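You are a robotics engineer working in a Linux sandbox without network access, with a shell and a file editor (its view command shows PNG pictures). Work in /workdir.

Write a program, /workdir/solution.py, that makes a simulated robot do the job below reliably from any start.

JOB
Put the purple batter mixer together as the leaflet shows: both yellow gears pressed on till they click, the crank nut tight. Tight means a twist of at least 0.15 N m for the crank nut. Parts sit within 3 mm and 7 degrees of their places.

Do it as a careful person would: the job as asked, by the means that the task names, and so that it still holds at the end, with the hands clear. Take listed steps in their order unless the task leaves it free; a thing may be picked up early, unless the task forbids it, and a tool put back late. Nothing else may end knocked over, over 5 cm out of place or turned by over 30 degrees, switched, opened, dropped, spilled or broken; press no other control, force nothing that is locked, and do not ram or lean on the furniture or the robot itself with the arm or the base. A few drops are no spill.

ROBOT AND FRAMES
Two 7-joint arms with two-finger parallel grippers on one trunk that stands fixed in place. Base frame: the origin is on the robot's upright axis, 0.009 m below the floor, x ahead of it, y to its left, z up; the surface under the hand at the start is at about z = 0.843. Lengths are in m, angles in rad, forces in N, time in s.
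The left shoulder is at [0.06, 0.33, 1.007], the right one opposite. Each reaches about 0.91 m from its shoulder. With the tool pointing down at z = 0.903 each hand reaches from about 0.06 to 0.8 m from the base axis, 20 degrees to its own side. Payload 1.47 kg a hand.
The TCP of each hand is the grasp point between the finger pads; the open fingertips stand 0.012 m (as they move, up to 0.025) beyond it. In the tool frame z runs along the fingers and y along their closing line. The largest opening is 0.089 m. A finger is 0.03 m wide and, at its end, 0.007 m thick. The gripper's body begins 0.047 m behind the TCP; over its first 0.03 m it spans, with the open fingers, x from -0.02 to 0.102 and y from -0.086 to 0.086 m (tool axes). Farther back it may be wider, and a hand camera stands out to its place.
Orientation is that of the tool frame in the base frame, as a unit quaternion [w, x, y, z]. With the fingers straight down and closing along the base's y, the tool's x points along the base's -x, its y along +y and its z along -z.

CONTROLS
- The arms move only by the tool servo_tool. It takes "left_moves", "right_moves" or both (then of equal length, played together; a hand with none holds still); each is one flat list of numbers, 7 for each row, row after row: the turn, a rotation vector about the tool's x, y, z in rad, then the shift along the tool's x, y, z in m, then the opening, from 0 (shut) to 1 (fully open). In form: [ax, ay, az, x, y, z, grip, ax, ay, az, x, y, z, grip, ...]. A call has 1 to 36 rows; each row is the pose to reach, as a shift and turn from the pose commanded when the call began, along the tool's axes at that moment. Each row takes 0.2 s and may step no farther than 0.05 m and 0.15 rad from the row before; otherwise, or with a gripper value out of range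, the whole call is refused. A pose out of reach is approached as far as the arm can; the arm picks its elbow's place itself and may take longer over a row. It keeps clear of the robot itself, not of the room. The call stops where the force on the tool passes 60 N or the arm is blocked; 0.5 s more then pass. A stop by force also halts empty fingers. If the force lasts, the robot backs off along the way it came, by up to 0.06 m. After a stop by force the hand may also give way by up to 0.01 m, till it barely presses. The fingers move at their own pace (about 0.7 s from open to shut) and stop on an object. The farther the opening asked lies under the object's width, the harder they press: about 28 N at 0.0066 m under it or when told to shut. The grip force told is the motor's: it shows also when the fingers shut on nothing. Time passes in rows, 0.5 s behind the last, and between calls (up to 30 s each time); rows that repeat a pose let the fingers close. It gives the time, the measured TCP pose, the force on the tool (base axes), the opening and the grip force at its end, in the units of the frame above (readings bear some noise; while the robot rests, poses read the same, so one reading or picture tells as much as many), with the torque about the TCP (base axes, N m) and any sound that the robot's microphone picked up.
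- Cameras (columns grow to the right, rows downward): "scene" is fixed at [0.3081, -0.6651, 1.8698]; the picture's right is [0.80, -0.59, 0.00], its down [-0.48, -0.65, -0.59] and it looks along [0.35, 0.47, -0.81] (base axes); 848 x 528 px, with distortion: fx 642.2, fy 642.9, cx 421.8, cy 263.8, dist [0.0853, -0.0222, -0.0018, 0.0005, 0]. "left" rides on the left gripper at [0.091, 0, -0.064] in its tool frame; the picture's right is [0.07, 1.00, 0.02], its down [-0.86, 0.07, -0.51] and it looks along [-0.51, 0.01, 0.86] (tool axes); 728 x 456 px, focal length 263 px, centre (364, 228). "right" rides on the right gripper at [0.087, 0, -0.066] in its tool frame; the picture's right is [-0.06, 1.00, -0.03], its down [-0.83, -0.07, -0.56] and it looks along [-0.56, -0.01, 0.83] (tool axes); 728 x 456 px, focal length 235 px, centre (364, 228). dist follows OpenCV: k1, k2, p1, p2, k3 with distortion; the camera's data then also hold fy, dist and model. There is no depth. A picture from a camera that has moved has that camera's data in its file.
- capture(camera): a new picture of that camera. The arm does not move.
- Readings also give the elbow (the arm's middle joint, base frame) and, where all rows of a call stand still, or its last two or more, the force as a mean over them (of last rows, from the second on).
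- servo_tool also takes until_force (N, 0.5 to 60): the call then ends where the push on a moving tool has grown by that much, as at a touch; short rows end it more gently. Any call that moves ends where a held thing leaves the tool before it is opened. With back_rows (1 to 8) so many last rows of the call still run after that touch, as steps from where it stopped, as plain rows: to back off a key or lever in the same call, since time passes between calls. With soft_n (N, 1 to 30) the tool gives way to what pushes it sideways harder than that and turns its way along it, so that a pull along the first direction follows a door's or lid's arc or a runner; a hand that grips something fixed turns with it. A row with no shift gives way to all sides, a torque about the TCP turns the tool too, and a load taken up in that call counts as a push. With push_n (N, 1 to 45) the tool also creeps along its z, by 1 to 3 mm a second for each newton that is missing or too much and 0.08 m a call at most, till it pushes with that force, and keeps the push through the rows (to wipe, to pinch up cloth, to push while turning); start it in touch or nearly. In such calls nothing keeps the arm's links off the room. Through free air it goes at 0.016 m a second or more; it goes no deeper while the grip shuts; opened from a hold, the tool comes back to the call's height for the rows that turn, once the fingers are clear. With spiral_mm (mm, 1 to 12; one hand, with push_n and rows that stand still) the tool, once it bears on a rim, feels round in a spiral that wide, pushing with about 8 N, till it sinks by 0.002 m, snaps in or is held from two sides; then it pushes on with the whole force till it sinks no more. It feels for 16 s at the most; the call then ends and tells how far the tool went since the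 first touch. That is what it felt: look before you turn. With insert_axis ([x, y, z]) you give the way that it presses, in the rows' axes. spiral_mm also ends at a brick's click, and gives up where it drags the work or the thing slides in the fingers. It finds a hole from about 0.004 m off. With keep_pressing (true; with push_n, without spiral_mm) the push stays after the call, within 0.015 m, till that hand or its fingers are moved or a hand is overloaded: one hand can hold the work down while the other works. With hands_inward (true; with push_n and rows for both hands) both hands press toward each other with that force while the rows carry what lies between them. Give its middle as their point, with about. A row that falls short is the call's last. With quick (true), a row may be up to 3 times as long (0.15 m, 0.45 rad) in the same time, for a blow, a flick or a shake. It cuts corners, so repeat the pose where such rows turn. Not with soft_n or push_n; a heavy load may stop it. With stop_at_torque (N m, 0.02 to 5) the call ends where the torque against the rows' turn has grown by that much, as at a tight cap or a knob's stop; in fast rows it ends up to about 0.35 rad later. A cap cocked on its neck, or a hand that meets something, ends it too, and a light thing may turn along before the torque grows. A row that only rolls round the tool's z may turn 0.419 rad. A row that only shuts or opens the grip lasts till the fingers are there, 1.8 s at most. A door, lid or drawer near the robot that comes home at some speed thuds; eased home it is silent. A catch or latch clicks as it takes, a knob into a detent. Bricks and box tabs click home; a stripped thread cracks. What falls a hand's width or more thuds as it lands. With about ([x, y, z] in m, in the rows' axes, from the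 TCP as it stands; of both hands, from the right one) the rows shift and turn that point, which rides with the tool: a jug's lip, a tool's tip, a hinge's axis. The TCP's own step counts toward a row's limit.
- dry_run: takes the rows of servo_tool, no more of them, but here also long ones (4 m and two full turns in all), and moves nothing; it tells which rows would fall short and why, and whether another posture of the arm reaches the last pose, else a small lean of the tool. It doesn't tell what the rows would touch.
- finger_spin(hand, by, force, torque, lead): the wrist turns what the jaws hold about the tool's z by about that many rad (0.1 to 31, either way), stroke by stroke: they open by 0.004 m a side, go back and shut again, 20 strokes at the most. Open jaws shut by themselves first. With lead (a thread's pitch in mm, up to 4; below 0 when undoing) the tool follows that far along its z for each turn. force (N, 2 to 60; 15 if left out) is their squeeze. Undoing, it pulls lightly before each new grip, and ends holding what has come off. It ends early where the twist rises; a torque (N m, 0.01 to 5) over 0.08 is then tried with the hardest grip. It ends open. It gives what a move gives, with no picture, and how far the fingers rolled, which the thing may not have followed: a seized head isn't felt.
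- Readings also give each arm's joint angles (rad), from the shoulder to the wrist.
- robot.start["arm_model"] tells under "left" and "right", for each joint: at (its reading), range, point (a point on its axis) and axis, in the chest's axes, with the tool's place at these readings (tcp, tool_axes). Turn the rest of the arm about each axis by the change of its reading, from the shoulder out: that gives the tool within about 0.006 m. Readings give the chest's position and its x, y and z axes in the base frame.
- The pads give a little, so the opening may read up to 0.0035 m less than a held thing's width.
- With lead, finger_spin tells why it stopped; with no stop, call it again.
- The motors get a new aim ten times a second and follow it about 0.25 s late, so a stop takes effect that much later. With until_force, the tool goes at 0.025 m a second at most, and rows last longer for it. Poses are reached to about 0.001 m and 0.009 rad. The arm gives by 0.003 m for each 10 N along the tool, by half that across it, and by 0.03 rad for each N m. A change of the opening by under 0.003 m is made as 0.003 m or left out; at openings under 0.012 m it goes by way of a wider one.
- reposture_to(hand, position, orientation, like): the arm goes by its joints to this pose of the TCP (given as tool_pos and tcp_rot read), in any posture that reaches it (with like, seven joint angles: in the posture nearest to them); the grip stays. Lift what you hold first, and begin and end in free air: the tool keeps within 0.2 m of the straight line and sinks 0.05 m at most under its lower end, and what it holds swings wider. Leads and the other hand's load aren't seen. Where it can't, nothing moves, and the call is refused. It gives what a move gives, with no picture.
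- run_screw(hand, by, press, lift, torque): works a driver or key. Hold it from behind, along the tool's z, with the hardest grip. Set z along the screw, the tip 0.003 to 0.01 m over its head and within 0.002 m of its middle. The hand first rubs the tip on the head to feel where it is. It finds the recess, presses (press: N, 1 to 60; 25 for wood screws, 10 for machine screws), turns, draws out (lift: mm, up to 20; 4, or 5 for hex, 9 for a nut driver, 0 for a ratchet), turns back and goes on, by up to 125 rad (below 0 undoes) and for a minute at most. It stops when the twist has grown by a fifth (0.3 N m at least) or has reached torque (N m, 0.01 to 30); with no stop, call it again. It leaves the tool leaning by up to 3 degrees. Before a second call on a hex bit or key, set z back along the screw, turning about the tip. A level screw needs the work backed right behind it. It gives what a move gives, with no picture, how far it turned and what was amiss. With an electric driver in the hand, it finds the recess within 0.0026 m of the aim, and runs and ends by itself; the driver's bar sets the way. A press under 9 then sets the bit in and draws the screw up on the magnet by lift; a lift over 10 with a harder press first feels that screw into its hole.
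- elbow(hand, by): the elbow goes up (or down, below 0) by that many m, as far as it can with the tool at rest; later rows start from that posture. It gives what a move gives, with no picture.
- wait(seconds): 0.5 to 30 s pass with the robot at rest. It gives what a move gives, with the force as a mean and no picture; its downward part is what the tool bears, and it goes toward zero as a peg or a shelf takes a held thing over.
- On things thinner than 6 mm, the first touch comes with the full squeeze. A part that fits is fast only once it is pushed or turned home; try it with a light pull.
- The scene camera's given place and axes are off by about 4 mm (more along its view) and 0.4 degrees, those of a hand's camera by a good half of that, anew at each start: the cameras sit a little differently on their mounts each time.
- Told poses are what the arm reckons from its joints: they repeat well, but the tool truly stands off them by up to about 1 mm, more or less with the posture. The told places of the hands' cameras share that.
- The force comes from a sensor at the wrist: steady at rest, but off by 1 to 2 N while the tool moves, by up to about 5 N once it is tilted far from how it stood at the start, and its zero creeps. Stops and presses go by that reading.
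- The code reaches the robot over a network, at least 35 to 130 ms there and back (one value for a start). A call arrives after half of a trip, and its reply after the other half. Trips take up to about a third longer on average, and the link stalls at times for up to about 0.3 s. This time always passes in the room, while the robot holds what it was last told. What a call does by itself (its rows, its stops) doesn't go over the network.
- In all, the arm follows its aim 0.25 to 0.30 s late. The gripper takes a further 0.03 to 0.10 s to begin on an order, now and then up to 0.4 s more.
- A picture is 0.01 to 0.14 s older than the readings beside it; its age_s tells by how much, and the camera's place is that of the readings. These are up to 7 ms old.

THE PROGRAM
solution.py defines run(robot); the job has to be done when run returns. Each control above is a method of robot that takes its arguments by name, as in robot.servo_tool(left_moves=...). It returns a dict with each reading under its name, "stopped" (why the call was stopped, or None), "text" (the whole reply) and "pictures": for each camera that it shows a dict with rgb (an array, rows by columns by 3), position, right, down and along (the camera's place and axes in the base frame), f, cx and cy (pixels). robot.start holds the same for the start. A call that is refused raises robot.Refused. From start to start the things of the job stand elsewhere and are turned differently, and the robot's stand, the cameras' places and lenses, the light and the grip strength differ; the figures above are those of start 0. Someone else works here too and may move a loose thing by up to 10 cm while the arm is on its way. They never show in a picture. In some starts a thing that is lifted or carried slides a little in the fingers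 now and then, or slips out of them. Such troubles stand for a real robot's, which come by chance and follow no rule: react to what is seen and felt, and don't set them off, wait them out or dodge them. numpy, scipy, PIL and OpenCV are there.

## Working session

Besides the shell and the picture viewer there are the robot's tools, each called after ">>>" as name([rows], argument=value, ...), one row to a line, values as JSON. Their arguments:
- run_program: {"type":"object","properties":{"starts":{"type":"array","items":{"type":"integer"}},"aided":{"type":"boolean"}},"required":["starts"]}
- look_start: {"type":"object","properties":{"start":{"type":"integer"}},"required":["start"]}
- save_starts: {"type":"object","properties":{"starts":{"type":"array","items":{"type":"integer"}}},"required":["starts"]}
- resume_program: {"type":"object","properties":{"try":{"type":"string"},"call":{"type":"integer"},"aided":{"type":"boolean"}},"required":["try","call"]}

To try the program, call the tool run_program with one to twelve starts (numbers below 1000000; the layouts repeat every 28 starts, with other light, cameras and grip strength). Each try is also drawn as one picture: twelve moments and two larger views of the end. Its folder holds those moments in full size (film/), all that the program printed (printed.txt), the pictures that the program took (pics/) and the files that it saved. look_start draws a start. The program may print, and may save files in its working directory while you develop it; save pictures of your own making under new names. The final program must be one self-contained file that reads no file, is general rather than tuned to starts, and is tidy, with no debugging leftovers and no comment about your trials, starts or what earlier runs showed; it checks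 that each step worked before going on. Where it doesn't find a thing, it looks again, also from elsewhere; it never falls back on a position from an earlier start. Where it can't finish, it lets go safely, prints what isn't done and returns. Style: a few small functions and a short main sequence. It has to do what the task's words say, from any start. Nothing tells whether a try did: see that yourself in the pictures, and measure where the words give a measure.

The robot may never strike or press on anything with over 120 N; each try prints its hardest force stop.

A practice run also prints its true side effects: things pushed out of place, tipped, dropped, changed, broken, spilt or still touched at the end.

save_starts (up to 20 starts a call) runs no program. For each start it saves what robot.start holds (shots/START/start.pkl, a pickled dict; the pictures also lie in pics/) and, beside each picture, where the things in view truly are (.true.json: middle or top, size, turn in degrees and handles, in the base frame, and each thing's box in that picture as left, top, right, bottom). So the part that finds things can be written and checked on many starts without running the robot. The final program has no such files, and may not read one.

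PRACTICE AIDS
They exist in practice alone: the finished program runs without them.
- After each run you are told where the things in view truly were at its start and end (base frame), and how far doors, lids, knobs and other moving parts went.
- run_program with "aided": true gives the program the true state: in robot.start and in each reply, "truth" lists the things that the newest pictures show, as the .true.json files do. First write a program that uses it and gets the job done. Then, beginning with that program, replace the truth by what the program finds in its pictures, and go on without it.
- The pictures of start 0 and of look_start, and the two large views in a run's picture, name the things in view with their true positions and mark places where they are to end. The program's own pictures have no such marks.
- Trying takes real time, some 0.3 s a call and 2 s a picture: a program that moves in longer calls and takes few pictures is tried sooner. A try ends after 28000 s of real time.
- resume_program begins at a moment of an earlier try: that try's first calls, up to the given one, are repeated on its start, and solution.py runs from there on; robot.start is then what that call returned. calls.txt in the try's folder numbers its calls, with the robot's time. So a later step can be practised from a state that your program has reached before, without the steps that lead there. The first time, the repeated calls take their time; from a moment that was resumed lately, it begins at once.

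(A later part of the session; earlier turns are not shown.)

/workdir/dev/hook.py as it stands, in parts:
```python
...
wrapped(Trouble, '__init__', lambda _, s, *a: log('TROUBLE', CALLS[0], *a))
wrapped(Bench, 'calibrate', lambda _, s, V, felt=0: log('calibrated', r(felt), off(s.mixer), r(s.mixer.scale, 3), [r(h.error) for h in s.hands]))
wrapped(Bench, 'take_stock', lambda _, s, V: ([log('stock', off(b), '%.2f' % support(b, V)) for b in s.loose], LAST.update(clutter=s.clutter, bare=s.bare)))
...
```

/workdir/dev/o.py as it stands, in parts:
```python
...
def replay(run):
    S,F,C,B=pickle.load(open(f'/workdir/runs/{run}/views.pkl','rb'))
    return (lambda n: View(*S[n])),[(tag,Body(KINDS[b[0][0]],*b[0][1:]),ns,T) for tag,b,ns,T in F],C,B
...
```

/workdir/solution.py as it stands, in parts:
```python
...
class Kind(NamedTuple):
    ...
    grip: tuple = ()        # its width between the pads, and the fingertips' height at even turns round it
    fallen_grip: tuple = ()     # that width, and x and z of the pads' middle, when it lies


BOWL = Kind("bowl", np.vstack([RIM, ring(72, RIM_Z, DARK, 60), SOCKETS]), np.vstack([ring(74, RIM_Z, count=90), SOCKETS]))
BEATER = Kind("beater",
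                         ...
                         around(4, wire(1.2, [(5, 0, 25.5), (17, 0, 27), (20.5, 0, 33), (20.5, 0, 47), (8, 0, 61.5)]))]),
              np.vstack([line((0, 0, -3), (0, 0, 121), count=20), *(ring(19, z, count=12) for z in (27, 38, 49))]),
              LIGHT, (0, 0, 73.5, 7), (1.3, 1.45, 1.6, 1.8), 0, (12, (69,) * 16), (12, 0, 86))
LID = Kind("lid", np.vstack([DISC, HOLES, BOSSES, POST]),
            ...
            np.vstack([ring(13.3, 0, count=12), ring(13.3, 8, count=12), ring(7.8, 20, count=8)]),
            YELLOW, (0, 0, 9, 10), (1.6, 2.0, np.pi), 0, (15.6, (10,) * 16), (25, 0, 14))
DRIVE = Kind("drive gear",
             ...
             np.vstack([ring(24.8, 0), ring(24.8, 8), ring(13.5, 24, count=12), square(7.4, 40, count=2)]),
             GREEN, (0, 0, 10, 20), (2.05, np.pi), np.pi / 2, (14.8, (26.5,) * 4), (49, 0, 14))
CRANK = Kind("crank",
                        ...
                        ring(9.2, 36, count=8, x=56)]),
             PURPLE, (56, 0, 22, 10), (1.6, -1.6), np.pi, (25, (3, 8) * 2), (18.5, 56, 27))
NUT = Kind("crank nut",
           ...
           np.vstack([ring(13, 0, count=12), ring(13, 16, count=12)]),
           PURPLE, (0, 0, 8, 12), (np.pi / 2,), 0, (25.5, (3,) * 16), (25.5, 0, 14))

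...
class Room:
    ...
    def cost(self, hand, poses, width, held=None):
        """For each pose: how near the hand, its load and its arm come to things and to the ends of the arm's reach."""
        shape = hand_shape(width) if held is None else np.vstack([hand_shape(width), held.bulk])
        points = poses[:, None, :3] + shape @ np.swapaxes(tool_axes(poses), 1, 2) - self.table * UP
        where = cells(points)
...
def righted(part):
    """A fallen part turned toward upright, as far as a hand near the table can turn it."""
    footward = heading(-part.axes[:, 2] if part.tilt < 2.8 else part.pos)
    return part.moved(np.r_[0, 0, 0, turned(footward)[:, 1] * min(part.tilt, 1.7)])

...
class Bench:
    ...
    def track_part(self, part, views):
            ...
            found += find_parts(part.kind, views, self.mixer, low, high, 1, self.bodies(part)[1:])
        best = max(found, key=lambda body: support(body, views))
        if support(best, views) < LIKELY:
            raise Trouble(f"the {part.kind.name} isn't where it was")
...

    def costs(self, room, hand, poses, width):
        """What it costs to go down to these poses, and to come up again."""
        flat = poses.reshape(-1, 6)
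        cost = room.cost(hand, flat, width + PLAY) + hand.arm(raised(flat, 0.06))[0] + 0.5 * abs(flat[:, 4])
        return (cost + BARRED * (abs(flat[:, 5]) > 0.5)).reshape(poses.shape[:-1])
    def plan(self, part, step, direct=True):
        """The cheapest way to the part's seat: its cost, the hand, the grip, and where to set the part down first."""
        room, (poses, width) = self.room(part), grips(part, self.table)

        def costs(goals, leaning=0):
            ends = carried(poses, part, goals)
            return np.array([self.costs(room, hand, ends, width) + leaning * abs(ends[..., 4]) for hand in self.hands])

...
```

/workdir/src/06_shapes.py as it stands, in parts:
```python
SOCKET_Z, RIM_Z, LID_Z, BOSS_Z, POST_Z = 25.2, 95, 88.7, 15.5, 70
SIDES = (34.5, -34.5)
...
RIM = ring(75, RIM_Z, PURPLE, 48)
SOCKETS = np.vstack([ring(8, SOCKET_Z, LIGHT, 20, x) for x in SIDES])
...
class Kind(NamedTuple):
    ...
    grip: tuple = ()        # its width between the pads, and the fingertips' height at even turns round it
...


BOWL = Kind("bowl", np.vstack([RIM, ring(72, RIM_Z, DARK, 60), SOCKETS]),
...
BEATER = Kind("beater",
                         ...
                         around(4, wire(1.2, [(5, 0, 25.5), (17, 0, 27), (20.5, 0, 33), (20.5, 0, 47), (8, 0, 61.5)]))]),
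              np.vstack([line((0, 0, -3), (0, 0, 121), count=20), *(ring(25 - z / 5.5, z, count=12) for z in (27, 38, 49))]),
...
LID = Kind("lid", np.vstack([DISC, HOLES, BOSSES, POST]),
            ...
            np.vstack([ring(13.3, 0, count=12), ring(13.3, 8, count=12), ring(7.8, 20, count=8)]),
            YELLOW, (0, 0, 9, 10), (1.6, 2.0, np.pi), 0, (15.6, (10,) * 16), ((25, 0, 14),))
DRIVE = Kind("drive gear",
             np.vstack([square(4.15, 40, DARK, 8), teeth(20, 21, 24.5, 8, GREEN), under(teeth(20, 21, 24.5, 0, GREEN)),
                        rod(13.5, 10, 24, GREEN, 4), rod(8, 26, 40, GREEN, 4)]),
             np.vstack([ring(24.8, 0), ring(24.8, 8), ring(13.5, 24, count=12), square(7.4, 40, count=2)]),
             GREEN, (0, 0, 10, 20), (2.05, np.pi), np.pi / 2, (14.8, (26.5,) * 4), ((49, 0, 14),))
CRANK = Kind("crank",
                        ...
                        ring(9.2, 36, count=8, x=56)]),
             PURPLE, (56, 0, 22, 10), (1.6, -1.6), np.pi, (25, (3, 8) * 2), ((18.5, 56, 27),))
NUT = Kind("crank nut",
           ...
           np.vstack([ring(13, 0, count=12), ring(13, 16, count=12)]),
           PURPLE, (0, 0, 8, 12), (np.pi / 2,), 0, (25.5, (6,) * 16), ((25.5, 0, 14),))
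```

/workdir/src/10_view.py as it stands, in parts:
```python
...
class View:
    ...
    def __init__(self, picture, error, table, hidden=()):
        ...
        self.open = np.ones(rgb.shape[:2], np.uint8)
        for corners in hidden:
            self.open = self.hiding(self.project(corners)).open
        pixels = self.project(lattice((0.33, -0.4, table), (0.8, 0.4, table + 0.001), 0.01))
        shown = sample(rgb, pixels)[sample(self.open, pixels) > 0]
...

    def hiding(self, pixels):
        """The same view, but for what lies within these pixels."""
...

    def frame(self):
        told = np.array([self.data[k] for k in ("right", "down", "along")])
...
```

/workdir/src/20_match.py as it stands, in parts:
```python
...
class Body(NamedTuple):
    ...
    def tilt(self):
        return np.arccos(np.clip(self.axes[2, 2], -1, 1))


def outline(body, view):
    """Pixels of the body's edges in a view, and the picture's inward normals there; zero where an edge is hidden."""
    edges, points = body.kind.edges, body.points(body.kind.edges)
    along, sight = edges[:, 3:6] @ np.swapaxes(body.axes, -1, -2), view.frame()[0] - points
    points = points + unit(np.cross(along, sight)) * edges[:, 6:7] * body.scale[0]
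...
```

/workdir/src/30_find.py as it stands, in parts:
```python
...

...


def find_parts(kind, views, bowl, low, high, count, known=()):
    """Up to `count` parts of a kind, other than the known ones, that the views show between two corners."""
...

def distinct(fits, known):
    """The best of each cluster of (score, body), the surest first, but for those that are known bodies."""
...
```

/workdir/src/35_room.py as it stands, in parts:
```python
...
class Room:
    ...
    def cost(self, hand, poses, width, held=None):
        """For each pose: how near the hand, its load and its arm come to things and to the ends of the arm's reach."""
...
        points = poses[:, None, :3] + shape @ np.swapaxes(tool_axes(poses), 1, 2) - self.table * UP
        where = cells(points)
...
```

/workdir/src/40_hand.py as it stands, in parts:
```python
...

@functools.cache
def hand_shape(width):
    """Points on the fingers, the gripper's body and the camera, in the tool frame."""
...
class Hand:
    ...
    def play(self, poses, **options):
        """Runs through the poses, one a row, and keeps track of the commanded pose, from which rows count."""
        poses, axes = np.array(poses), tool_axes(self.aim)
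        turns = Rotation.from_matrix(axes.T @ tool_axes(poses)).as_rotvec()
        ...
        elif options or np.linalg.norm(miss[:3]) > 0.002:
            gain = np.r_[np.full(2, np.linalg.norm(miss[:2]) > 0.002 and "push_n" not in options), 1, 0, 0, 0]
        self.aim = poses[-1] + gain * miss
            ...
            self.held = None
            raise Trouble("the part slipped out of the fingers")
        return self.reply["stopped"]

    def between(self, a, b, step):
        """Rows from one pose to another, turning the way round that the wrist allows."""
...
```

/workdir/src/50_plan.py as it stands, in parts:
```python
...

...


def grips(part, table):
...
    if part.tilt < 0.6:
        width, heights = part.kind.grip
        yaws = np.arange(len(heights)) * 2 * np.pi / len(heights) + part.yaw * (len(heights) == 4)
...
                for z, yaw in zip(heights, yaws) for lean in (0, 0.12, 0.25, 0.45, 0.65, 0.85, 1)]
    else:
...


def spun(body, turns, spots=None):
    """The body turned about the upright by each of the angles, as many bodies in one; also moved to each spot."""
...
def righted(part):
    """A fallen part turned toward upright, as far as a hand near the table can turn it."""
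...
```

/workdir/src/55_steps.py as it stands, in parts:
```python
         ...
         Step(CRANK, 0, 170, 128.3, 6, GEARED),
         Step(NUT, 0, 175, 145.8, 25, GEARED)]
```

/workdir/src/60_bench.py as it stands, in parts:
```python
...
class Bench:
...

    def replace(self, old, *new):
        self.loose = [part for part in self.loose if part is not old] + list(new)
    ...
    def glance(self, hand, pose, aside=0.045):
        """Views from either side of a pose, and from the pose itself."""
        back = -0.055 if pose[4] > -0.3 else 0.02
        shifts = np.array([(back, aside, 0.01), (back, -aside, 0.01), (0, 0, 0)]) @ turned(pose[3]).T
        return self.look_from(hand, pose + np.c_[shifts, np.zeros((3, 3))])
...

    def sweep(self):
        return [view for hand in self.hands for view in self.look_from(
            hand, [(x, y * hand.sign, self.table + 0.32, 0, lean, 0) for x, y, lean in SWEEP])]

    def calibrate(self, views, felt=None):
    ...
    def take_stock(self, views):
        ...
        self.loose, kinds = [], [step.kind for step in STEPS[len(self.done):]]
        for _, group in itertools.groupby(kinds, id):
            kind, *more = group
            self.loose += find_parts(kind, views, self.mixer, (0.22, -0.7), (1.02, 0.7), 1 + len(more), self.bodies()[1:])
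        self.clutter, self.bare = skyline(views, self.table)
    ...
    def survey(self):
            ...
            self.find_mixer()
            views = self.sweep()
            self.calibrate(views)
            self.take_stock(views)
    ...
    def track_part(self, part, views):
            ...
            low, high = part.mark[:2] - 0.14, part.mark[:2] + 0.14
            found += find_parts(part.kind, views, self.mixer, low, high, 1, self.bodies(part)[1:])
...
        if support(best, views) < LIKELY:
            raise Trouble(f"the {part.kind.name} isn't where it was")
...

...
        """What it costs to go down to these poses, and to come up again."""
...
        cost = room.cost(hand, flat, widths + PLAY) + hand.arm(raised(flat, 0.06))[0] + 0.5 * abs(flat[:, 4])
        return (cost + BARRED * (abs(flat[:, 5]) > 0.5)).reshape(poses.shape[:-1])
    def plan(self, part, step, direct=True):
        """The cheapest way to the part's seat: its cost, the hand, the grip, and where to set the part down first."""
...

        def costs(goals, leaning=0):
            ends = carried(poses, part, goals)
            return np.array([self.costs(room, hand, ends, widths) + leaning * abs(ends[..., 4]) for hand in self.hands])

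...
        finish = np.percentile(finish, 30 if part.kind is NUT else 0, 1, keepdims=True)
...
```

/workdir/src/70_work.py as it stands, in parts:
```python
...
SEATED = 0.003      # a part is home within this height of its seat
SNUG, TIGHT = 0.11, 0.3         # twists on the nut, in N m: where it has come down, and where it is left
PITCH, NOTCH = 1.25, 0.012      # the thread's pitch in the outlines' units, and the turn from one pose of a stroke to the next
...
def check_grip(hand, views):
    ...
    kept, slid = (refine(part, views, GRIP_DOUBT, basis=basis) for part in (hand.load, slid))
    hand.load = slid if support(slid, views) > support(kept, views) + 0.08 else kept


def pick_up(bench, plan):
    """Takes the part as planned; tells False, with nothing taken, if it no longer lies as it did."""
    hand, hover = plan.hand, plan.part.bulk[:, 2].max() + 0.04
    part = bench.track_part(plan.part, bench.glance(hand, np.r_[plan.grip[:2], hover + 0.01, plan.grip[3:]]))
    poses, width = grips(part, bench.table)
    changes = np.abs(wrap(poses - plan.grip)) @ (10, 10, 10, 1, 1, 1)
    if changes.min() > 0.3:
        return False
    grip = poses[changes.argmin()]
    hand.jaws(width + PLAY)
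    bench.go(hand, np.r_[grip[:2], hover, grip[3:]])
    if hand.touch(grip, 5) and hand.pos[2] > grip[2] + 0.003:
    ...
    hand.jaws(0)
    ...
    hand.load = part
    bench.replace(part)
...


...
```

```bash
cd /workdir && cat > tmp/ed.py <<'E'
from sub import *
# shapes
sub('06','''    fallen_grip: tuple = ()     # that width, and x and z of the pads' middle, when it lies''','''    fallen_grips: tuple = ()    # such widths, and x and z of the pads' middle, for when it lies; the surest first''')
sub('06','''*(ring(19, z, count=12) for z in (27, 38, 49))]),
              LIGHT, (0, 0, 73.5, 7), (1.3, 1.45, 1.6, 1.8), 0, (12, (69,) * 16), (12, 0, 86))''',
'''*(ring(25 - z / 5.5, z, count=12) for z in (27, 38, 49))]),
              LIGHT, (0, 0, 73.5, 7), (1.3, 1.45, 1.6, 1.77), 0, (12, (69,) * 16), ((12, 0, 86), (6, 0, 108), (32, 0, 40)))''')
sub('06','(15.6, (10,) * 16), (25, 0, 14))','(15.6, (10,) * 16), ((25, 0, 14),))')
sub('06','(49, 0, 14))','((49, 0, 14),))')
sub('06','(18.5, 56, 27))','((18.5, 56, 27),))')
sub('06','(25.5, (3,) * 16), (25.5, 0, 14))','(25.5, (6,) * 16), ((25.5, 0, 14),))')
sub('06','''                        rod(13.5, 10, 24, GREEN, 4), rod(8, 26, 40, GREEN, 4)]),''','''                        rod(13.5, 10, 24, GREEN, 4), rod(8, 26, 40, GREEN, 4)]),''')
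sub('06','''BOWL = Kind("bowl", np.vstack([RIM, ring(72, RIM_Z, DARK, 60), SOCKETS]), np.vstack([ring(74, RIM_Z, count=90), SOCKETS]))''',
'''BOWL = Kind("bowl", np.vstack([RIM, ring(72, RIM_Z, DARK, 60), SOCKETS]),
            np.vstack([ring(74, RIM_Z, count=90), ring(66, 10), SOCKETS]))''')
# room and hand: a width for each pose
sub('35','''        shape = hand_shape(width) if held is None else np.vstack([hand_shape(width), held.bulk])
        points = poses[:, None, :3] + shape @ np.swapaxes(tool_axes(poses), 1, 2) - self.table * UP''',
'''        shape = hand_shape(0) + np.multiply.outer(width, hand_shape(1) - hand_shape(0))
        shape = shape if held is None else np.vstack([shape, held.bulk])
        points = poses[:, None, :3] + shape @ np.swapaxes(tool_axes(poses), 1, 2) - self.table * UP''')
sub('40','''def hand_shape(width):''','''@functools.cache
def hand_shape(width):''')
between('50','def grips(','def spun(','''def grips(part, table):
    """The poses in which a hand can take a part, standing or fallen, and the part's width between the pads in each."""
    if part.tilt < 0.6:
        width, heights = part.kind.grip
        yaws = np.arange(len(heights)) * 2 * np.pi / len(heights) + part.yaw * (len(heights) == 4)
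        ways = [(pinch(part.at(z=z) + 0.004 * UP, 0.004, yaw, lean), width)
                for z, yaw in zip(heights, yaws) for lean in (0, 0.12, 0.25, 0.45, 0.65, 0.85, 1)]
    else:
        anchors = [(part.at(x, 0, z), width) for width, x, z in part.kind.fallen_grips]
        ways = [(pinch(anchor, np.clip(anchor[2] - table - 0.003, 0.002, 0.011), footward(part) + back, lean), width)
                for anchor, width in anchors for back in (0, np.pi) for lean in (-0.6, -0.3, 0, 0.3, 0.6, 0.8, 1, 1.08, 1.16)]
    poses, widths = map(np.array, zip(*ways))
    return poses, widths * part.scale[0]


''')
sub('50','''def grips(part, table):''','''def footward(part):
    return heading(-part.axes[:, 2] if part.tilt < 2.8 else part.pos)


def grips(part, table):''')
sub('50','''    footward = heading(-part.axes[:, 2] if part.tilt < 2.8 else part.pos)
    return part.moved(np.r_[0, 0, 0, turned(footward)[:, 1] * min(part.tilt, 1.7)])''','''    return part.moved(np.r_[0, 0, 0, turned(footward(part))[:, 1] * min(part.tilt, 1.7)])''')
# bench
sub('60','''    def costs(self, room, hand, poses, width):
        """What it costs to go down to these poses, and to come up again."""
        flat = poses.reshape(-1, 6)
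        cost = room.cost(hand, flat, width + PLAY)''','''    def costs(self, room, hand, poses, widths):
        """What it costs to go down to these poses, and to come up again."""
        flat, widths = poses.reshape(-1, 6), np.broadcast_to(widths, poses.shape[:-1]).ravel()
        cost = room.cost(hand, flat, widths + PLAY)''')
sub('60','room, (poses, width) = self.room(part), grips(part, self.table)','room, (poses, widths) = self.room(part), grips(part, self.table)')
sub('60','self.costs(room, hand, ends, width) +','self.costs(room, hand, ends, widths) +')
sub('60','''        take = costs(spun(part, [0])) + RANDOM.uniform(0, 0.2, len(poses))
        finish = costs(step.goals(self.mixer), 0 if part.kind is BEATER else 30)''','''        take = costs(spun(part, [0])) + RANDOM.uniform(0, 0.2, len(poses)) + 2 * (widths != widths[0])
        finish = costs(step.goals(self.mixer), 0 if part.kind is BEATER else 30) + BARRED * (widths != widths[0])''')
sub('60','''        back = -0.055 if pose[4] > -0.3 else 0.02
''','''        back = -0.055 if pose[4] > -0.3 else 0.02
''')
sub('60','''        best = max(found, key=lambda body: support(body, views))
''','''        best = settled(max(found, key=lambda body: support(body, views)), views, self.table)
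''')
sub('30','''def find_parts(''','''def settled(part, views, table):
    """The part fitted as resting on the table, unless the views show that it is propped up."""
    resting, fine = part, span(0.004, 0.001)
    if part.kind is BEATER and part.tilt > 0.6:
        tilt = np.pi / 2 + np.arctan(BEATER_SLOPE * part.scale[0] / part.scale[1])
        resting = part._replace(axes=turned(heading(part.axes[:, 2]) + np.pi / 2, tilt) @ turned(np.pi / 4))
    resting = resting._replace(pos=resting.pos + UP * (table - resting.bulk[:, 2].min()))
    resting = search(resting, views, grid(fine, fine, 0, 0, 0, span(0.06, 0.03)))
    resting = refine(resting, views, (0.003, 0.003, 0.0002, 0, 0, 0.05))
    return resting if support(resting, views) > 0.8 * support(part, views) else part


def find_parts(''')
sub('06','''SIDES = (34.5, -34.5)
''','''SIDES = (34.5, -34.5)
BEATER_SLOPE = 0.195        # of its shaft, when it lies on two wires and its top end
''')
E
PYTHONPATH=dev python3 tmp/ed.py && cat > dev/t7.py <<'E'
# settle test on logged part fits
exec(open('/workdir/dev/o.py').read())
for run in sys.argv[1:]:
    Vn,F,C,B=replay(run); L=[l for l in open(f'/workdir/runs/{run}/log.txt') if l.startswith('calibrated')]
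    table=pickle.load(open(f'/workdir/runs/{run}/views.pkl','rb'))[0][26][2]
    for tag,b,ns,T in F:
        if tag!='part' or np.abs(err(b,T)[0]).max()>0.008: continue
        V=[Vn(n) for n in ns]; s=settled(b,V,table)
        print(run[-3:],b.kind.name[:7],r(err(b,T)[0]),'%.0f %.2f ->'%(err(b,T)[1],support(b,V)),*(('same',) if s is b else (r(err(s,T)[0]),'%.0f %.2f'%(err(s,T)[1],support(s,V)))))
E
python3 dev/t7.py 024_start19 024_start12 021_start8 024_start21
```

```text
t19 beater [0.6, 0.2, -3.8] -7 0.47 -> [0.8, -0.3, -0.6] 0 0.44
t19 beater [0.8, 0.3, -3.4] -4 0.60 -> [0.9, 0.2, -0.6] 0 0.60
t19 beater [1.0, -1.7, 0.4] 5 0.55 -> same
t19 beater [0.9, -1.6, -1.1] 0 0.54 -> same
t19 beater [0.9, -1.9, -1.2] 3 0.53 -> same
t19 beater [0.9, -1.0, 0.3] 3 0.53 -> same
t19 beater [0.7, -1.2, -3.3] -6 0.50 -> [1.2, -1.4, -0.5] 0 0.50
t19 beater [1.1, -1.5, -0.4] 0 0.49 -> [1.0, -1.4, -0.5] 0 0.49
t19 beater [0.9, -1.3, -1.6] 1 0.53 -> [0.8, -1.4, -0.5] 0 0.52
t19 lid [-1.8, 1.1, -1.1] 0 0.74 -> [-1.8, 0.8, -0.2] 0 0.71
t19 small g [0.9, -1.5, -0.7] 0 0.74 -> [1.1, -1.4, 0.3] 0 0.73
t19 small g [0.5, 2.1, -1.6] 0 0.73 -> [-0.3, 1.8, 0.2] 0 0.65
t19 drive g [-0.3, -0.2, -0.7] 0 0.61 -> [-0.1, -0.2, -0.1] 0 0.62
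t19 crank [0.2, -0.0, -1.7] 0 0.74 -> [0.1, -0.5, 0.3] 0 0.70
t19 crank [1.2, -0.9, -0.9] 0 0.59 -> [1.1, -1.9, 0.4] 0 0.56
t19 crank n [0.7, 0.1, -1.6] 0 0.95 -> [0.4, 0.1, 0.6] 0 0.92
t19 crank n [0.5, -1.0, -0.2] 0 0.90 -> [0.8, -1.0, 0.6] 0 0.86
t12 beater [-0.4, -1.2, 1.5] 3 0.43 -> [1.9, -3.8, 0.2] 0 0.43
t12 beater [0.5, 0.9, 0.2] 0 0.46 -> [0.5, 1.0, 0.2] 0 0.47
t12 beater [0.1, 0.3, -1.3] 2 0.56 -> [0.2, 0.5, 0.2] 0 0.51
rt8 beater [0.4, -0.5, -1.4] -1 0.65 -> [0.6, -0.6, -1.0] 0 0.66
rt8 beater [0.6, 0.4, -0.5] -1 0.57 -> [0.4, 0.2, -0.9] 0 0.59
rt8 beater [0.9, 0.6, -2.4] 2 0.69 -> [0.6, -0.2, -1.0] 0 0.65
rt8 lid [0.6, -0.1, 0.3] 0 0.83 -> [0.5, -0.1, -0.1] 0 0.79
rt8 small g [0.2, -0.1, -0.1] 0 0.70 -> [0.3, -0.1, -0.2] 0 0.70
rt8 small g [0.1, 0.1, 0.3] 0 0.73 -> [0.1, 0.1, -0.1] 0 0.72
rt8 drive g [-0.0, -0.2, 0.2] 0 0.72 -> [-0.0, -0.3, -0.1] 0 0.71
rt8 crank [-0.4, -0.9, 0.7] 0 0.74 -> [-0.4, -0.8, 0.2] 0 0.74
rt8 crank n [-0.0, -0.5, 0.3] 0 0.93 -> [-0.1, -0.5, 0.1] 0 0.93
t21 crank [1.2, 0.6, 0.0] 0 0.75 -> [1.2, 0.6, 0.2] 0 0.76
t21 beater [1.0, 1.7, -2.2] 0 0.58 -> [1.2, 1.3, -0.0] 0 0.58
t21 beater [0.0, 0.4, -1.3] 0 0.67 -> same
t21 lid [0.8, 0.1, 1.4] 0 0.87 -> [0.6, -0.1, 0.5] 0 0.84
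t21 small g [1.3, -0.0, -0.6] 0 0.72 -> [1.3, -0.2, 0.0] 0 0.73
t21 small g [0.4, 0.2, 0.2] 0 0.89 -> [0.4, 0.2, 0.3] 0 0.89
t21 small g [1.6, 0.2, -0.5] 0 0.71 -> [1.8, 0.1, 0.1] 0 0.73
t21 drive g [0.5, 1.0, -0.5] 0 0.53 -> [0.8, 1.2, 0.1] 0 0.53
t21 crank [0.5, -0.1, -1.0] 0 0.71 -> [1.2, -0.5, 0.4] 0 0.62
t21 crank n [-0.1, 0.2, -0.1] 0 0.92 -> [-0.1, 0.1, 0.2] 0 0.92
t21 crank n [0.9, 0.7, -1.0] 0 0.88 -> [1.2, 0.4, 0.0] 0 0.78
```

```bash
cd /workdir && cat > tmp/ed.py <<'E'
from sub import *
between('30','def find_parts(','def distinct(','''def fits_at(mark, kind, views, bowl):
    """Each way in which a part of this kind could rest with its patch of colour at the mark, as (score, body)."""
    near, table = sorted((view for view in views if view.shows(mark)), key=lambda v: -v.pixels(1, mark))[:5], bowl.pos[2]
    for tilt in (0, *kind.falls) if len(near) > 1 else ():
        body = Body(kind, np.zeros(3), turned(0, tilt), bowl.scale)
        body = body._replace(pos=mark - body.mark)
        if body.bulk[:, 2].min() > table - 0.02:
            body = pose_at(body, near, table)
            yield support(body, near) - 0.1 * (body.bulk[:, 2].min() > table + 0.02), body


def find_parts(kind, views, known, low, high, count):
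    """Up to `count` parts of a kind between two corners, other than the known bodies, of which the bowl is the first."""
    found, table = [], known[0].pos[2]
    points = lattice((*low, table + 0.008), (*high, table + 0.18), (0.006, 0.006, 0.01))
    past_known = [view.hiding(*(view.project(body.bulk) for body in known)) for view in views]
    for mark, seen in ((m, vs) for vs in (past_known, views) for m in itertools.islice(patches(kind, vs, points), 12)):
        found = distinct([*found, *fits_at(mark, kind, seen, known[0])], known[1:])[:count]
        if sum(score > SURE for score, _ in found) == count:
            break
    return [body for score, body in found if score > LIKELY]


''')
between('10','    def hiding(','    def frame(','''    def hiding(self, *shapes):
        """The same view, but for what lies within each of these sets of pixels."""
        view = copy.copy(self)
        for pixels in shapes:
            view.open = cv2.fillConvexPoly(view.open.copy(), cv2.convexHull(pixels.astype(np.int32)), 0)
        return view

''')
sub('10','''        for corners in hidden:
            self.open = self.hiding(self.project(corners)).open
''','''        self.open = self.hiding(*map(self.project, hidden)).open
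''')
sub('60','''        for _, group in itertools.groupby(kinds, id):''','''        for _, group in itertools.groupby(sorted(kinds, key=lambda kind: kind is not LID), id):''')
sub('60','find_parts(kind, views, self.mixer, (0.22, -0.7), (1.02, 0.7), 1 + len(more), self.bodies()[1:])','find_parts(kind, views, self.bodies(), (0.22, -0.7), (1.02, 0.7), 1 + len(more))')
sub('60','find_parts(part.kind, views, self.mixer, low, high, 1, self.bodies(part)[1:])','find_parts(part.kind, views, self.bodies(part), low, high, 1)')
E
PYTHONPATH=dev python3 tmp/ed.py; cat > dev/t2.py <<'E'
# finder test on the sweeps of logged runs: t2.py KINDS run[:first]...
exec(open('/workdir/dev/o.py').read())
for a in sys.argv[2:]:
    run,*k=a.split(':'); k=int(k[0]) if k else 5
    Vn,F,C,B=replay(run); V=[Vn(n) for n in range(k,k+12)]; bowl=[f for f in F if f[0]=='mixer'][0][1]
    T=sum(truth(int(run.split('start')[1])%28).values(),[]); known=[bowl]
    for kind in sys.argv[1].split(','):
        kind=eval(kind); t0=time.time()
        for b in find_parts(kind,V,known,(0.22,-.7),(1.02,.7),2 if kind is BEATER or kind is GEAR else 1):
            near=sorted((v for v in V if v.shows(b.mark)), key=lambda v: -v.pixels(1, b.mark))[:5]
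            print(a,kind.name,r(b.mark,0),'tilt %.0f'%np.degrees(b.tilt),r(err(b,T)[0]),'%.2f'%support(b,near),'%.0fs'%(time.time()-t0)); known.append(b)
E
python3 dev/t2.py LID,BEATER 024_start12 024_start19 024_start15 021_start8 | cut -c5-; bash dev/l.sh 024_start15 150 | tail -22
```

```text
start12 lid [585.0, -322.0, 756.0] tilt 0 [0.3, 0.7, 2.5] 0.67 1s
start12 beater [595.0, -4.0, 754.0] tilt 104 [-0.5, 0.2, 1.3] 0.56 19s
start12 beater [769.0, 57.0, 755.0] tilt 87 [0.7, 1.2, -2.1] 0.52 19s
start19 lid [552.0, -194.0, 718.0] tilt 0 [-0.0, -0.1, -1.0] 0.68 1s
start19 beater [548.0, 345.0, 716.0] tilt 100 [0.9, -0.6, -2.6] 0.54 20s
start19 beater [739.0, 241.0, 723.0] tilt 76 [1.2, -2.2, -2.7] 0.47 20s
start15 lid [668.0, -312.0, 867.0] tilt 0 [-1.7, -0.5, 2.9] 0.70 1s
start15 beater [664.0, -162.0, 927.0] tilt 0 [-0.9, -0.6, 0.3] 0.67 4s
start15 beater [542.0, 165.0, 927.0] tilt 0 [-0.5, -0.4, 0.3] 0.67 4s
start8 lid [488.0, -164.0, 733.0] tilt 0 [0.5, 0.7, 1.5] 0.76 1s
start8 beater [603.0, 393.0, 730.0] tilt 102 [0.1, -0.5, -0.2] 0.71 4s
start8 beater [738.0, 301.0, 729.0] tilt 102 [0.1, 0.3, -1.1] 0.71 4s
plan 458 small gear 4.6 right [0.49, -0.29, 0.89, 4.71, 0.0, 0.0] 
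part [82, 83, 84] small gear at [487.0, -291.0, 863.0] yaw 96 tilt 0 ERR [-0.0, -1.2, 0.9] true yaw -65.0 tilt 0 moved [1.0, -0.5, -0.4] 0.74
mixer [85, 86, 87] bowl at [459.0, -175.0, 901.0] yaw -24 tilt 0 ERR [0.9, -2.2, 1.4] true yaw 158.0 tilt 0 moved 1.5 skew -1.5 0.69
held 87 small gear at [425.0, -160.0, 1041.0] yaw 157 tilt 0 ERR [0.2, -1.5, 1.7] true yaw -11.0 tilt 0 slid [-0.0, 0.8, -0.1] [0.0, -0.0, 15.9] 0.14
lower 489 [0.2, 0.2, 1.2]
snap_on 496 [0.5, -0.2, -3.2]
plan 498 drive gear 4.8 left [0.69, 0.1, 0.91, -0.01, 0.12, 0.0] [0.42, 0.01, 0.92, -0.01, 0.12, 0.0]
part [88, 89, 90] drive gear at [692.0, 97.0, 873.0] yaw -1 tilt 0 ERR [-1.6, -0.5, 1.1] true yaw -91.0 tilt 0 moved [-0.7, -0.1, 0.1] 0.61
TROUBLE 522 the part slipped out of the fingers
mixer [91, 92, 93, 94, 95, 96, 97, 98, 99, 100, 101, 102] bowl at [459.0, -174.0, 901.0] yaw -23 tilt 0 ERR [-0.2, -0.8, 0.6] true yaw 158.0 tilt 0 mo
stock crank at [695.0, -460.0, 870.0] yaw -21 tilt 0 ERR [-0.9, -0.4, 0.4] true yaw -22.0 tilt 0 0.79
stock crank nut at [372.0, 113.0, 861.0] yaw 74 tilt 0 ERR [-0.3, -0.1, 0.6] true yaw 12.0 tilt 0 0.87
TROUBLE 572 the drive gear isn't to be seen
mixer [103, 104, 105, 106, 107, 108, 109, 110, 111, 112, 113, 114] bowl at [459.0, -174.0, 901.0] yaw -23 tilt 0 ERR [-0.3, -1.1, 0.7] true yaw 158.0 
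stock crank at [695.0, -460.0, 870.0] yaw -22 tilt 0 ERR [-1.0, -0.4, 0.4] true yaw -22.0 tilt 0 0.76
stock crank nut at [372.0, 113.0, 861.0] yaw -152 tilt 0 ERR [-0.3, -0.2, 0.5] true yaw 12.0 tilt 0 0.87
TROUBLE 621 the drive gear isn't to be seen
mixer [115, 116, 117, 118, 119, 120, 121, 122, 123, 124, 125, 126] bowl at [459.0, -174.0, 901.0] yaw -23 tilt 0 ERR [-0.2, -1.0, 0.7] true yaw 158.0 
stock crank at [695.0, -460.0, 871.0] yaw -21 tilt 0 ERR [-0.9, -0.4, 0.6] true yaw -22.0 tilt 0 0.78
stock crank nut at [372.0, 113.0, 860.0] yaw -100 tilt 0 ERR [-0.3, -0.1, 0.3] true yaw 12.0 tilt 0 0.87
TROUBLE 663 the drive gear isn't to be seen
cpu 135.59193182
```

```bash
cd /workdir; cat > tmp/a.py <<'E'
exec(open('/workdir/dev/o.py').read())
LIKELY=0.1
Vn,F,C,B=replay('024_start15'); V=[Vn(n) for n in range(91,103)]; f=[f for f in F if f[0]=='mixer'][-1]; bowl=f[1]
print([t for ff in F[-3:] for t in ff[3] if t['name']=='drive gear'][:1])
b=find_parts(DRIVE,V,[bowl],(0.22,-.7),(1.02,.7),1)[0]
near=sorted((v for v in V if v.shows(b.mark)), key=lambda v: -v.pixels(1, b.mark))[:5]
print(r(b.at(0,0,20)),np.degrees(b.tilt),support(b,near))
print([(round(s,2),round(np.degrees(x.tilt))) for s,x in fits_at(b.mark,DRIVE,V,bowl)])
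show([b],near[:4],300)
E
python3 tmp/a.py
```

```text
[{'name': 'drive gear', 'centre': [0.576, 0.12, 0.868], 'size': [0.053, 0.053, 0.041], 'yaw': -41.0, 'tilt': 120, 'foot_top_z': [0.835, 0.902]}]
[575.8, 118.9, 869.5] 118.47963308927787 0.3385623913844612
[(np.float64(0.23), 0), (np.float64(0.34), 119), (np.float64(0.17), 177)]
```

View /workdir/tmp/v.png

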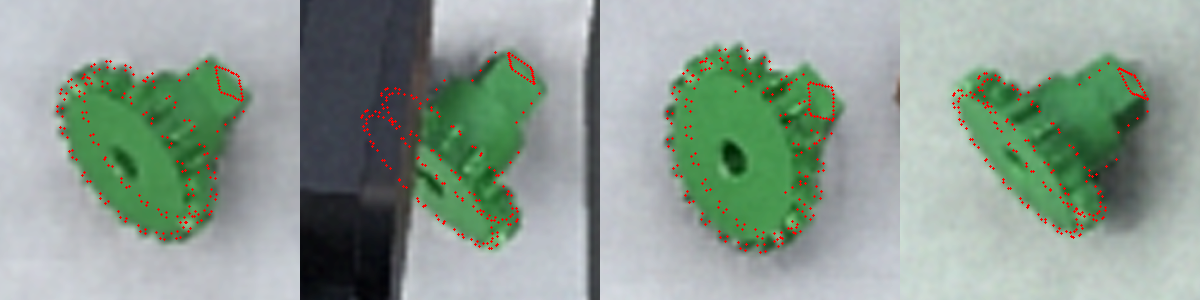

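```bash
cd /workdir && cat > tmp/ed.py <<'E'
from sub import *
sub('06','''                        rod(13.5, 10, 24, GREEN, 4), rod(8, 26, 40, GREEN, 4)]),''','''                        rod(13.5, 10, 24, GREEN, 4), rod(8, 26, 40, GREEN, 4), under(ring(4.15, 0, DARK, 32))]),''')
sub('20','''        return np.arccos(np.clip(self.axes[2, 2], -1, 1))
''','''        return np.arccos(np.clip(self.axes[2, 2], -1, 1))

    @property
    def toppled(self):
        """Whether it has to be stood up before it can be fitted."""
        return self.tilt > 0.6 and self.kind is not BEATER
''')
sub('30','''yield support(body, near) - 0.1 *''','''yield support(body, near) - 0.05 * body.toppled - 0.1 *''')
sub('30','''if score > LIKELY]''','''if score > LIKELY - 0.12 * body.toppled]''')
sub('60','''        if support(best, views) < LIKELY:''','''        if support(best, views) < LIKELY - 0.08 * best.toppled:''')
# glance
sub('60','''        back = -0.055 if pose[4] > -0.3 else 0.02
''','''        back = -0.055 if pose[4] > -0.3 else 0.02
''')
sub('60','''    def sweep(self):
        return [view for hand in self.hands for view in self.look_from(
            hand, [(x, y * hand.sign, self.table + 0.32, 0, lean, 0) for x, y, lean in SWEEP])]
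''','''    def sweep(self, scatter=0.0):
        """Views of the whole table; `scatter` varies the places that they are taken from."""
        views = []
        for hand in self.hands:
            poses = np.array([(x, y * hand.sign, self.table + 0.32, 0, lean, 0) for x, y, lean in SWEEP])
            views += self.look_from(hand, poses + RANDOM.uniform(-scatter, scatter, poses.shape) * (1, 1, 0, 10, 0, 0))
        return views
''')
sub('60','''            views = self.sweep()
            self.track_mixer(views)''','''            views = self.sweep(0.05)
            self.track_mixer(views)''')
sub('60','''    def replace(self, old, *new):''','''    def note_obstacle(self, points):
        """Enters points at which something was felt into the map."""
        np.maximum.at(self.clutter, tuple(index // 4 for index in cells(points)), points[:, 2] - self.table + 0.005)

    def replace(self, old, *new):''')
between('70','def pick_up(','def let_go(','''def pick_up(bench, plan):
    """Takes the part as planned; tells False, with nothing taken, if it has moved or something is in the fingers' way."""
    hand, hover = plan.hand, plan.part.bulk[:, 2].max() + 0.04
    lookout = np.r_[plan.grip[:2], hover + 0.01, plan.grip[3], np.clip(plan.grip[4], 0, 0.8), 0]
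    part = bench.track_part(plan.part, bench.glance(hand, lookout))
    poses, widths = grips(part, bench.table)
    changes = np.abs(wrap(poses - plan.grip)) @ (10, 10, 10, 1, 1, 1)
    if changes.min() > 0.3:
        return False
    grip, width = poses[changes.argmin()], widths[changes.argmin()]
    hand.jaws(width + PLAY)
    bench.go(hand, np.r_[grip[:2], hover, grip[3:]])
    if hand.touch(grip, 5) and hand.pos[2] > grip[2] + 0.003:
        bench.note_obstacle(hand.pos + box([0], np.multiply((1, -1), hand.width / 2 + 0.005), [TIP]) @ hand.axes.T)
        hand.move(np.r_[grip[:2], hover, grip[3:]], 0.008)
        return False
    hand.jaws(0)
    if abs(hand.width + 0.001 - width) > 0.002 + 0.2 * width:
        raise Trouble(f"the fingers didn't get the {part.kind.name}")
    hand.load = part
    bench.replace(part)
    if not bench.step.entered(part, bench.mixer):
        hand.move(raised(hand.aim, 0.04), 0.008)
    return True


''')
sub('70','''    bench.go(hand, raised(pose, 0.025 - air))''','''    bench.go(hand, raised(pose, 0.05 - air))''')
sub('70','''    for _ in range(6):
        parts''','''    for _ in range(8):
        parts''')
sub('70','''    hand.load = slid if support(slid, views) > support(kept, views) + 0.08 else kept
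''','''    hand.load = slid if support(slid, views) > support(kept, views) + 0.08 else kept
    if support(hand.load, views) < 0.25 and hand.held.kind is not GEAR:     # the fingers hide most of a small gear
        raise Trouble(f"the {hand.held.kind.name} has turned in the fingers")
''')
sub('40','''        poses, axes = np.array(poses), tool_axes(self.aim)''','''        poses, axes, width = np.array(poses), tool_axes(self.aim), self.width''')
sub('40','''            raise Trouble("the part slipped out of the fingers")
''','''            raise Trouble("the part slipped out of the fingers")
        if self.held and self.width < width - 0.004:
            raise Trouble("the part slid in the fingers")
''')
between('70','def screw_on(','def square_up(','''def screw_on(bench, hand, step):
    """Runs the nut down, slowly toward the end; then tightens it under a push that keeps the mixer from turning."""
    (arc, at), gap = stroke(bench, hand), step.gap(hand.load, bench.mixer)
    seat, idle, snug, sunk = hand.pos[2] - gap, hand.torque[2], False, False
    while gap > -0.006:
        if at > len(arc) - 22 or sunk:
            reach_back(hand, arc[:at + 1], seat + max(gap, 0))
            at, idle = 0, hand.torque[2]
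        pace, force, twist = (1, step.force, TIGHT) if snug else (10 if gap > 0.002 else 4, 10, SNUG)
        for stage in np.arange(force, (hand.force - hand.tare)[2] + 3, -8)[::-1]:
            hand.press(stage)
        arc[:, 2], before = hand.aim[2], at
        stopped = hand.play(arc[at + pace::pace][:30], stop_at_torque=max(twist + idle - hand.torque[2], 0.04))
        at = np.abs(wrap(arc[:, 3] - hand.aim[3])).argmin()
        gap -= max(at - before, 10) * NOTCH / (2 * np.pi) * PITCH * bench.mixer.scale[1]
        sunk = hand.pos[2] < seat + min(gap, 0) - 0.0055        # the fingers may then rub on the crank
        if snug and "torque" in str(stopped) and not sunk:
            if gap > SEATED:
                raise Trouble("the nut jams before it is down")
            return
        snug = "torque" in str(stopped) or hand.torque[2] - idle > SNUG
    raise Trouble("the nut doesn't get tight")


''')
sub('70','''    for rows in np.array_split(arc[::10][::-1], 2):''','''    for rows in np.array_split(arc[::10][::-1], len(arc) // 300 + 1):''')
sub('70','SNUG, TIGHT = 0.11, 0.3         #','SNUG, TIGHT = 0.11, 0.27        #')
sub('55','145.8, 25, GEARED','145.8, 20, GEARED')
sub('40','''np.linalg.norm(miss[:2]) > 0.002 and "push_n" not in options), 1, 0, 0, 0]''','''np.linalg.norm(miss[:2]) > 0.002 and options.keys() <= {"until_force"}), 1, 0, 0, 0]''')
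sub('70','''    for _ in range(6):
        try:''','''    for _ in range(10):
        try:''')
E
PYTHONPATH=dev python3 tmp/ed.py; grep -E '^held' runs/02[14]_start*/log.txt | awk '{print $3, $NF}' | sort | awk '{a[$1]=a[$1]" "$2} END{for(k in a) print k a[k]}'
```

```text
small 0.14 0.24 0.31 0.31 0.36 0.37 0.39 0.40 0.43 0.44 0.44 0.45
lid 0.23 0.53 0.62 0.64 0.69 0.69 0.71
drive 0.42 0.46 0.50 0.54 0.54
crank 0.29 0.42 0.47 0.49 0.51 0.75 0.75 0.80 0.82 0.82
beater 0.19 0.33 0.34 0.41 0.44 0.47 0.48 0.53 0.54 0.56 0.60 0.61 0.63 0.63 0.66 0.67
```

```bash
cd /workdir && grep -E '^held.* 0\.(1|2)[0-9]$' runs/02[14]_start*/log.txt | cut -c6-200; bash dev/s.sh 024_start15 | head -20; grep -E '^   \. (51[0-9]|52[0-3]) ' runs/024_start15/log.txt | sed -E 's/ q \[[^]]*\] e [0-9.]+//' | cut -c5-190 | tail -8
```

```text
021_start15/log.txt:held 78 lid at [455.0, -177.0, 1030.0] yaw -20 tilt 0 ERR [0.1, -0.7, 2.8] true yaw 1.0 tilt 0 slid [0.0, -0.7, 0.4] [0.1, 0.5, 2.7] 0.23
024_start15/log.txt:held 30 beater at [490.0, -190.0, 1026.0] yaw 55 tilt 0 ERR [-26.1, 16.6, 33.8] true yaw -161.0 tilt 27 slid [0.1, 1.5, -1.0] [0.0, 0.5, -1.0] 0.19
024_start15/log.txt:held 81 small gear at [492.0, -187.0, 1040.0] yaw -82 tilt 0 ERR [0.3, -0.9, 1.1] true yaw 89.0 tilt 0 slid [-0.0, -0.0, -0.4] [-0.0, -0.0, 0.6] 0.24
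024_start15/log.txt:held 87 small gear at [425.0, -160.0, 1041.0] yaw 157 tilt 0 ERR [0.2, -1.5, 1.7] true yaw -11.0 tilt 0 slid [-0.0, 0.8, -0.1] [0.0, -0.0, 15.9] 0.14
024_start19/log.txt:held 150 crank at [495.0, -16.0, 876.0] yaw -91 tilt 0 ERR [0.2, -1.8, -0.5] true yaw -91.0 tilt 0 slid [-0.0, 1.4, -0.6] [-0.0, -0.1, 4.4] 0.29
== 024_start15
 115 beater c0.3 r 0.12 TROUBLE 180 the beater doesn't find its way in | 234 beater c0.6 l 0.25 lower 0.2 home 0.3 | 274 beater c4.5 r 1.0 lower -0.8 home 0.1 | 318 lid c0.4 r 0.0 lower 0.0 home 0.2 | 357 small gear c0.5 r 0.0 TROUBLE 373 the fingers didn't get the small gear | 419 small gear c0.6 r 0.0 lower 1.5 snap_on -3.3 | 458 small gear c4.6 r 0.0 lower 1.2 snap_on -3.2 | 498 drive gear c4.8 l 0.12> TROUBLE 522 the part slipped out of the fingers TROUBLE 572 the drive gear isn't to be seen TROUBLE 621 the drive gear isn't to be seen TROUBLE 663 the drive gear isn't to be seen cpu 135.59193182 
cal [0.2, 0.0, 0.7] skew -1.5 skew -1.1 skew -1.1 skew -1.1 
 516 911.9 l [690.3, 96.0, 943.2] [-0.016, 0.122, 0.001] F [0.6, -0.3, 0.4] T [0.03, 0.1, 0.02] w 34.0 
 517 912.7 l [689.7, 96.4, 934.0] [-0.016, 0.124, 0.001] F [0.8, -0.4, 0.9] T [0.06, 0.12, 0.03] w 34.0 
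 518 917.1 l [690.1, 96.4, 906.3] [-0.016, 0.122, 0.001] F [0.6, -0.4, 0.5] T [0.04, 0.1, 0.02] w 34.0 
 519 918.5 l [690.1, 96.3, 906.4] [-0.016, 0.122, 0.001] F [0.7, -0.3, 0.6] T [0.05, 0.1, 0.02] w 16.4 
 520 920.2 l [689.7, 97.0, 946.0] [-0.016, 0.122, 0.001] F [0.7, -0.4, 0.0] T [0.05, 0.11, 0.02] w 16.4 
 521 922.4 l [617.8, 123.2, 1051.6] [-0.018, 0.12, 0.001] F [0.6, -0.5, 0.0] T [0.06, 0.1, 0.02] w 16.4 
 522 923.6 l [527.3, 76.2, 1052.4] [-0.018, 0.126, 0.001] F [0.2, -0.9, 0.6] T [0.08, 0.07, 0.03] w 0.0 ['heard: thud', 'stopped in row 5 (left hand): the held thing left the tool; the c
 523 924.8 l [527.2, 76.1, 1052.3] [-0.016, 0.124, 0.003] F [0.8, -0.4, 0.4] T [0.06, 0.12, 0.02] w 14.0 
```

```bash
cd /workdir && cat > tmp/ed.py <<'E'
from sub import *
sub('70','sunk = hand.pos[2] < seat + min(gap, 0) - 0.0055        #','sunk = hand.pos[2] < seat - 0.005       #')
sub('70','support(hand.load, views) < 0.25 and','support(hand.load, views) < 0.22 and')
E
PYTHONPATH=dev python3 tmp/ed.py
cat > dev/mkres.sh <<'E'
#!/bin/bash
# mkres.sh RUN NDONE : builds solution.py for resume_program with the bench state of that run (hands must be empty)
cat > /workdir/tmp/res.py <<P


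_init = Bench.__init__
def _resumed(s, robot):
    S, F, C, B = pickle.load(open('/workdir/runs/$1/views.pkl', 'rb'))
    robot.start['arm_model'] = pickle.load(open('/workdir/shots/%d/start.pkl' % (int('$1'.split('start')[1]) % 28), 'rb'))['arm_model']
    _init(s, robot)
    m = [f for f in F if f[0] == 'mixer'][${3:--1}]
    s.mixer, s.table, s.done, s.clutter, s.bare = Body(BOWL, *m[1][0][1:]), S[26][2], STEPS[:$2], C, B
    s.hands[0].error[:], s.hands[1].error[:] = S[0][1], S[1][1]
    for h in s.hands: h.grip = h.width / OPENING
Bench.__init__ = _resumed
P
bash /workdir/dev/b.sh /workdir/tmp/res.py
E
bash dev/mkres.sh 024_start15 5
```

```text
(no output)
```

>>> resume_program(try="024_start15", call=522, aided=true)

```text
start 15: the program ran to its end; ended at 1679 s after 504 calls; force stops 0; side effects: none; picture: runs/025_start15/film.png
truly, at the start (base frame, m): mixer bowl middle [0.456, -0.176, 0.9], turned 160.0 degrees; wire beater middle [0.665, -0.161, 0.912], turned -135.0 degrees; wire beater middle [0.543, 0.165, 0.912], turned -111.0 degrees; mixer lid middle [0.67, -0.311, 0.887], turned 172.0 degrees; drive gear middle [0.694, 0.097, 0.872], turned -91.0 degrees; mixer crank middle [0.696, -0.46, 0.87], turned -22.0 degrees; small gear middle [0.502, -0.346, 0.862], turned -67.0 degrees; small gear middle [0.448, 0.042, 0.862], turned -136.0 degrees; crank nut middle [0.372, 0.113, 0.86], turned 12.0 degrees; beater holder middle [0.578, 0.021, 0.867], turned -128.0 degrees; tumbler middle [0.508, 0.351, 0.899], turned 100.0 degrees; coffee crock middle [0.4, -0.546, 0.941], turned 160.0 degrees
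truly, at the end (base frame, m): mixer bowl middle [0.459, -0.173, 0.9], turned 158.0 degrees; mixer lid middle [0.459, -0.174, 0.977], turned -24.0 degrees; drive gear middle [0.576, 0.12, 0.868], turned -41.0 degrees; mixer crank middle [0.696, -0.46, 0.87], turned -22.0 degrees; small gear middle [0.425, -0.159, 0.968], turned -11.0 degrees; small gear middle [0.493, -0.188, 0.968], turned 95.0 degrees; crank nut middle [0.372, 0.113, 0.86], turned 12.0 degrees; coffee crock middle [0.4, -0.546, 0.941], turned 160.0 degrees; tumbler middle [0.508, 0.351, 0.899], turned 100.0 degrees
Looking again, since no hand can get at the drive gear.
Looking again, since no hand can get at the drive gear.
Looking again, since no hand can get at the drive gear.
Looking again, since no hand can get at the drive gear.
Looking again, since no hand can get at the drive gear.
Looking again, since no hand can get at the drive gear.
Looking again, since no hand can get at the drive gear.
Looking again, since no hand can get at the drive gear.
Looking again, since no hand can get at the drive gear.
Looking again, since no hand can get at the drive gear.
Not fitted: drive gear, crank, crank nut
```

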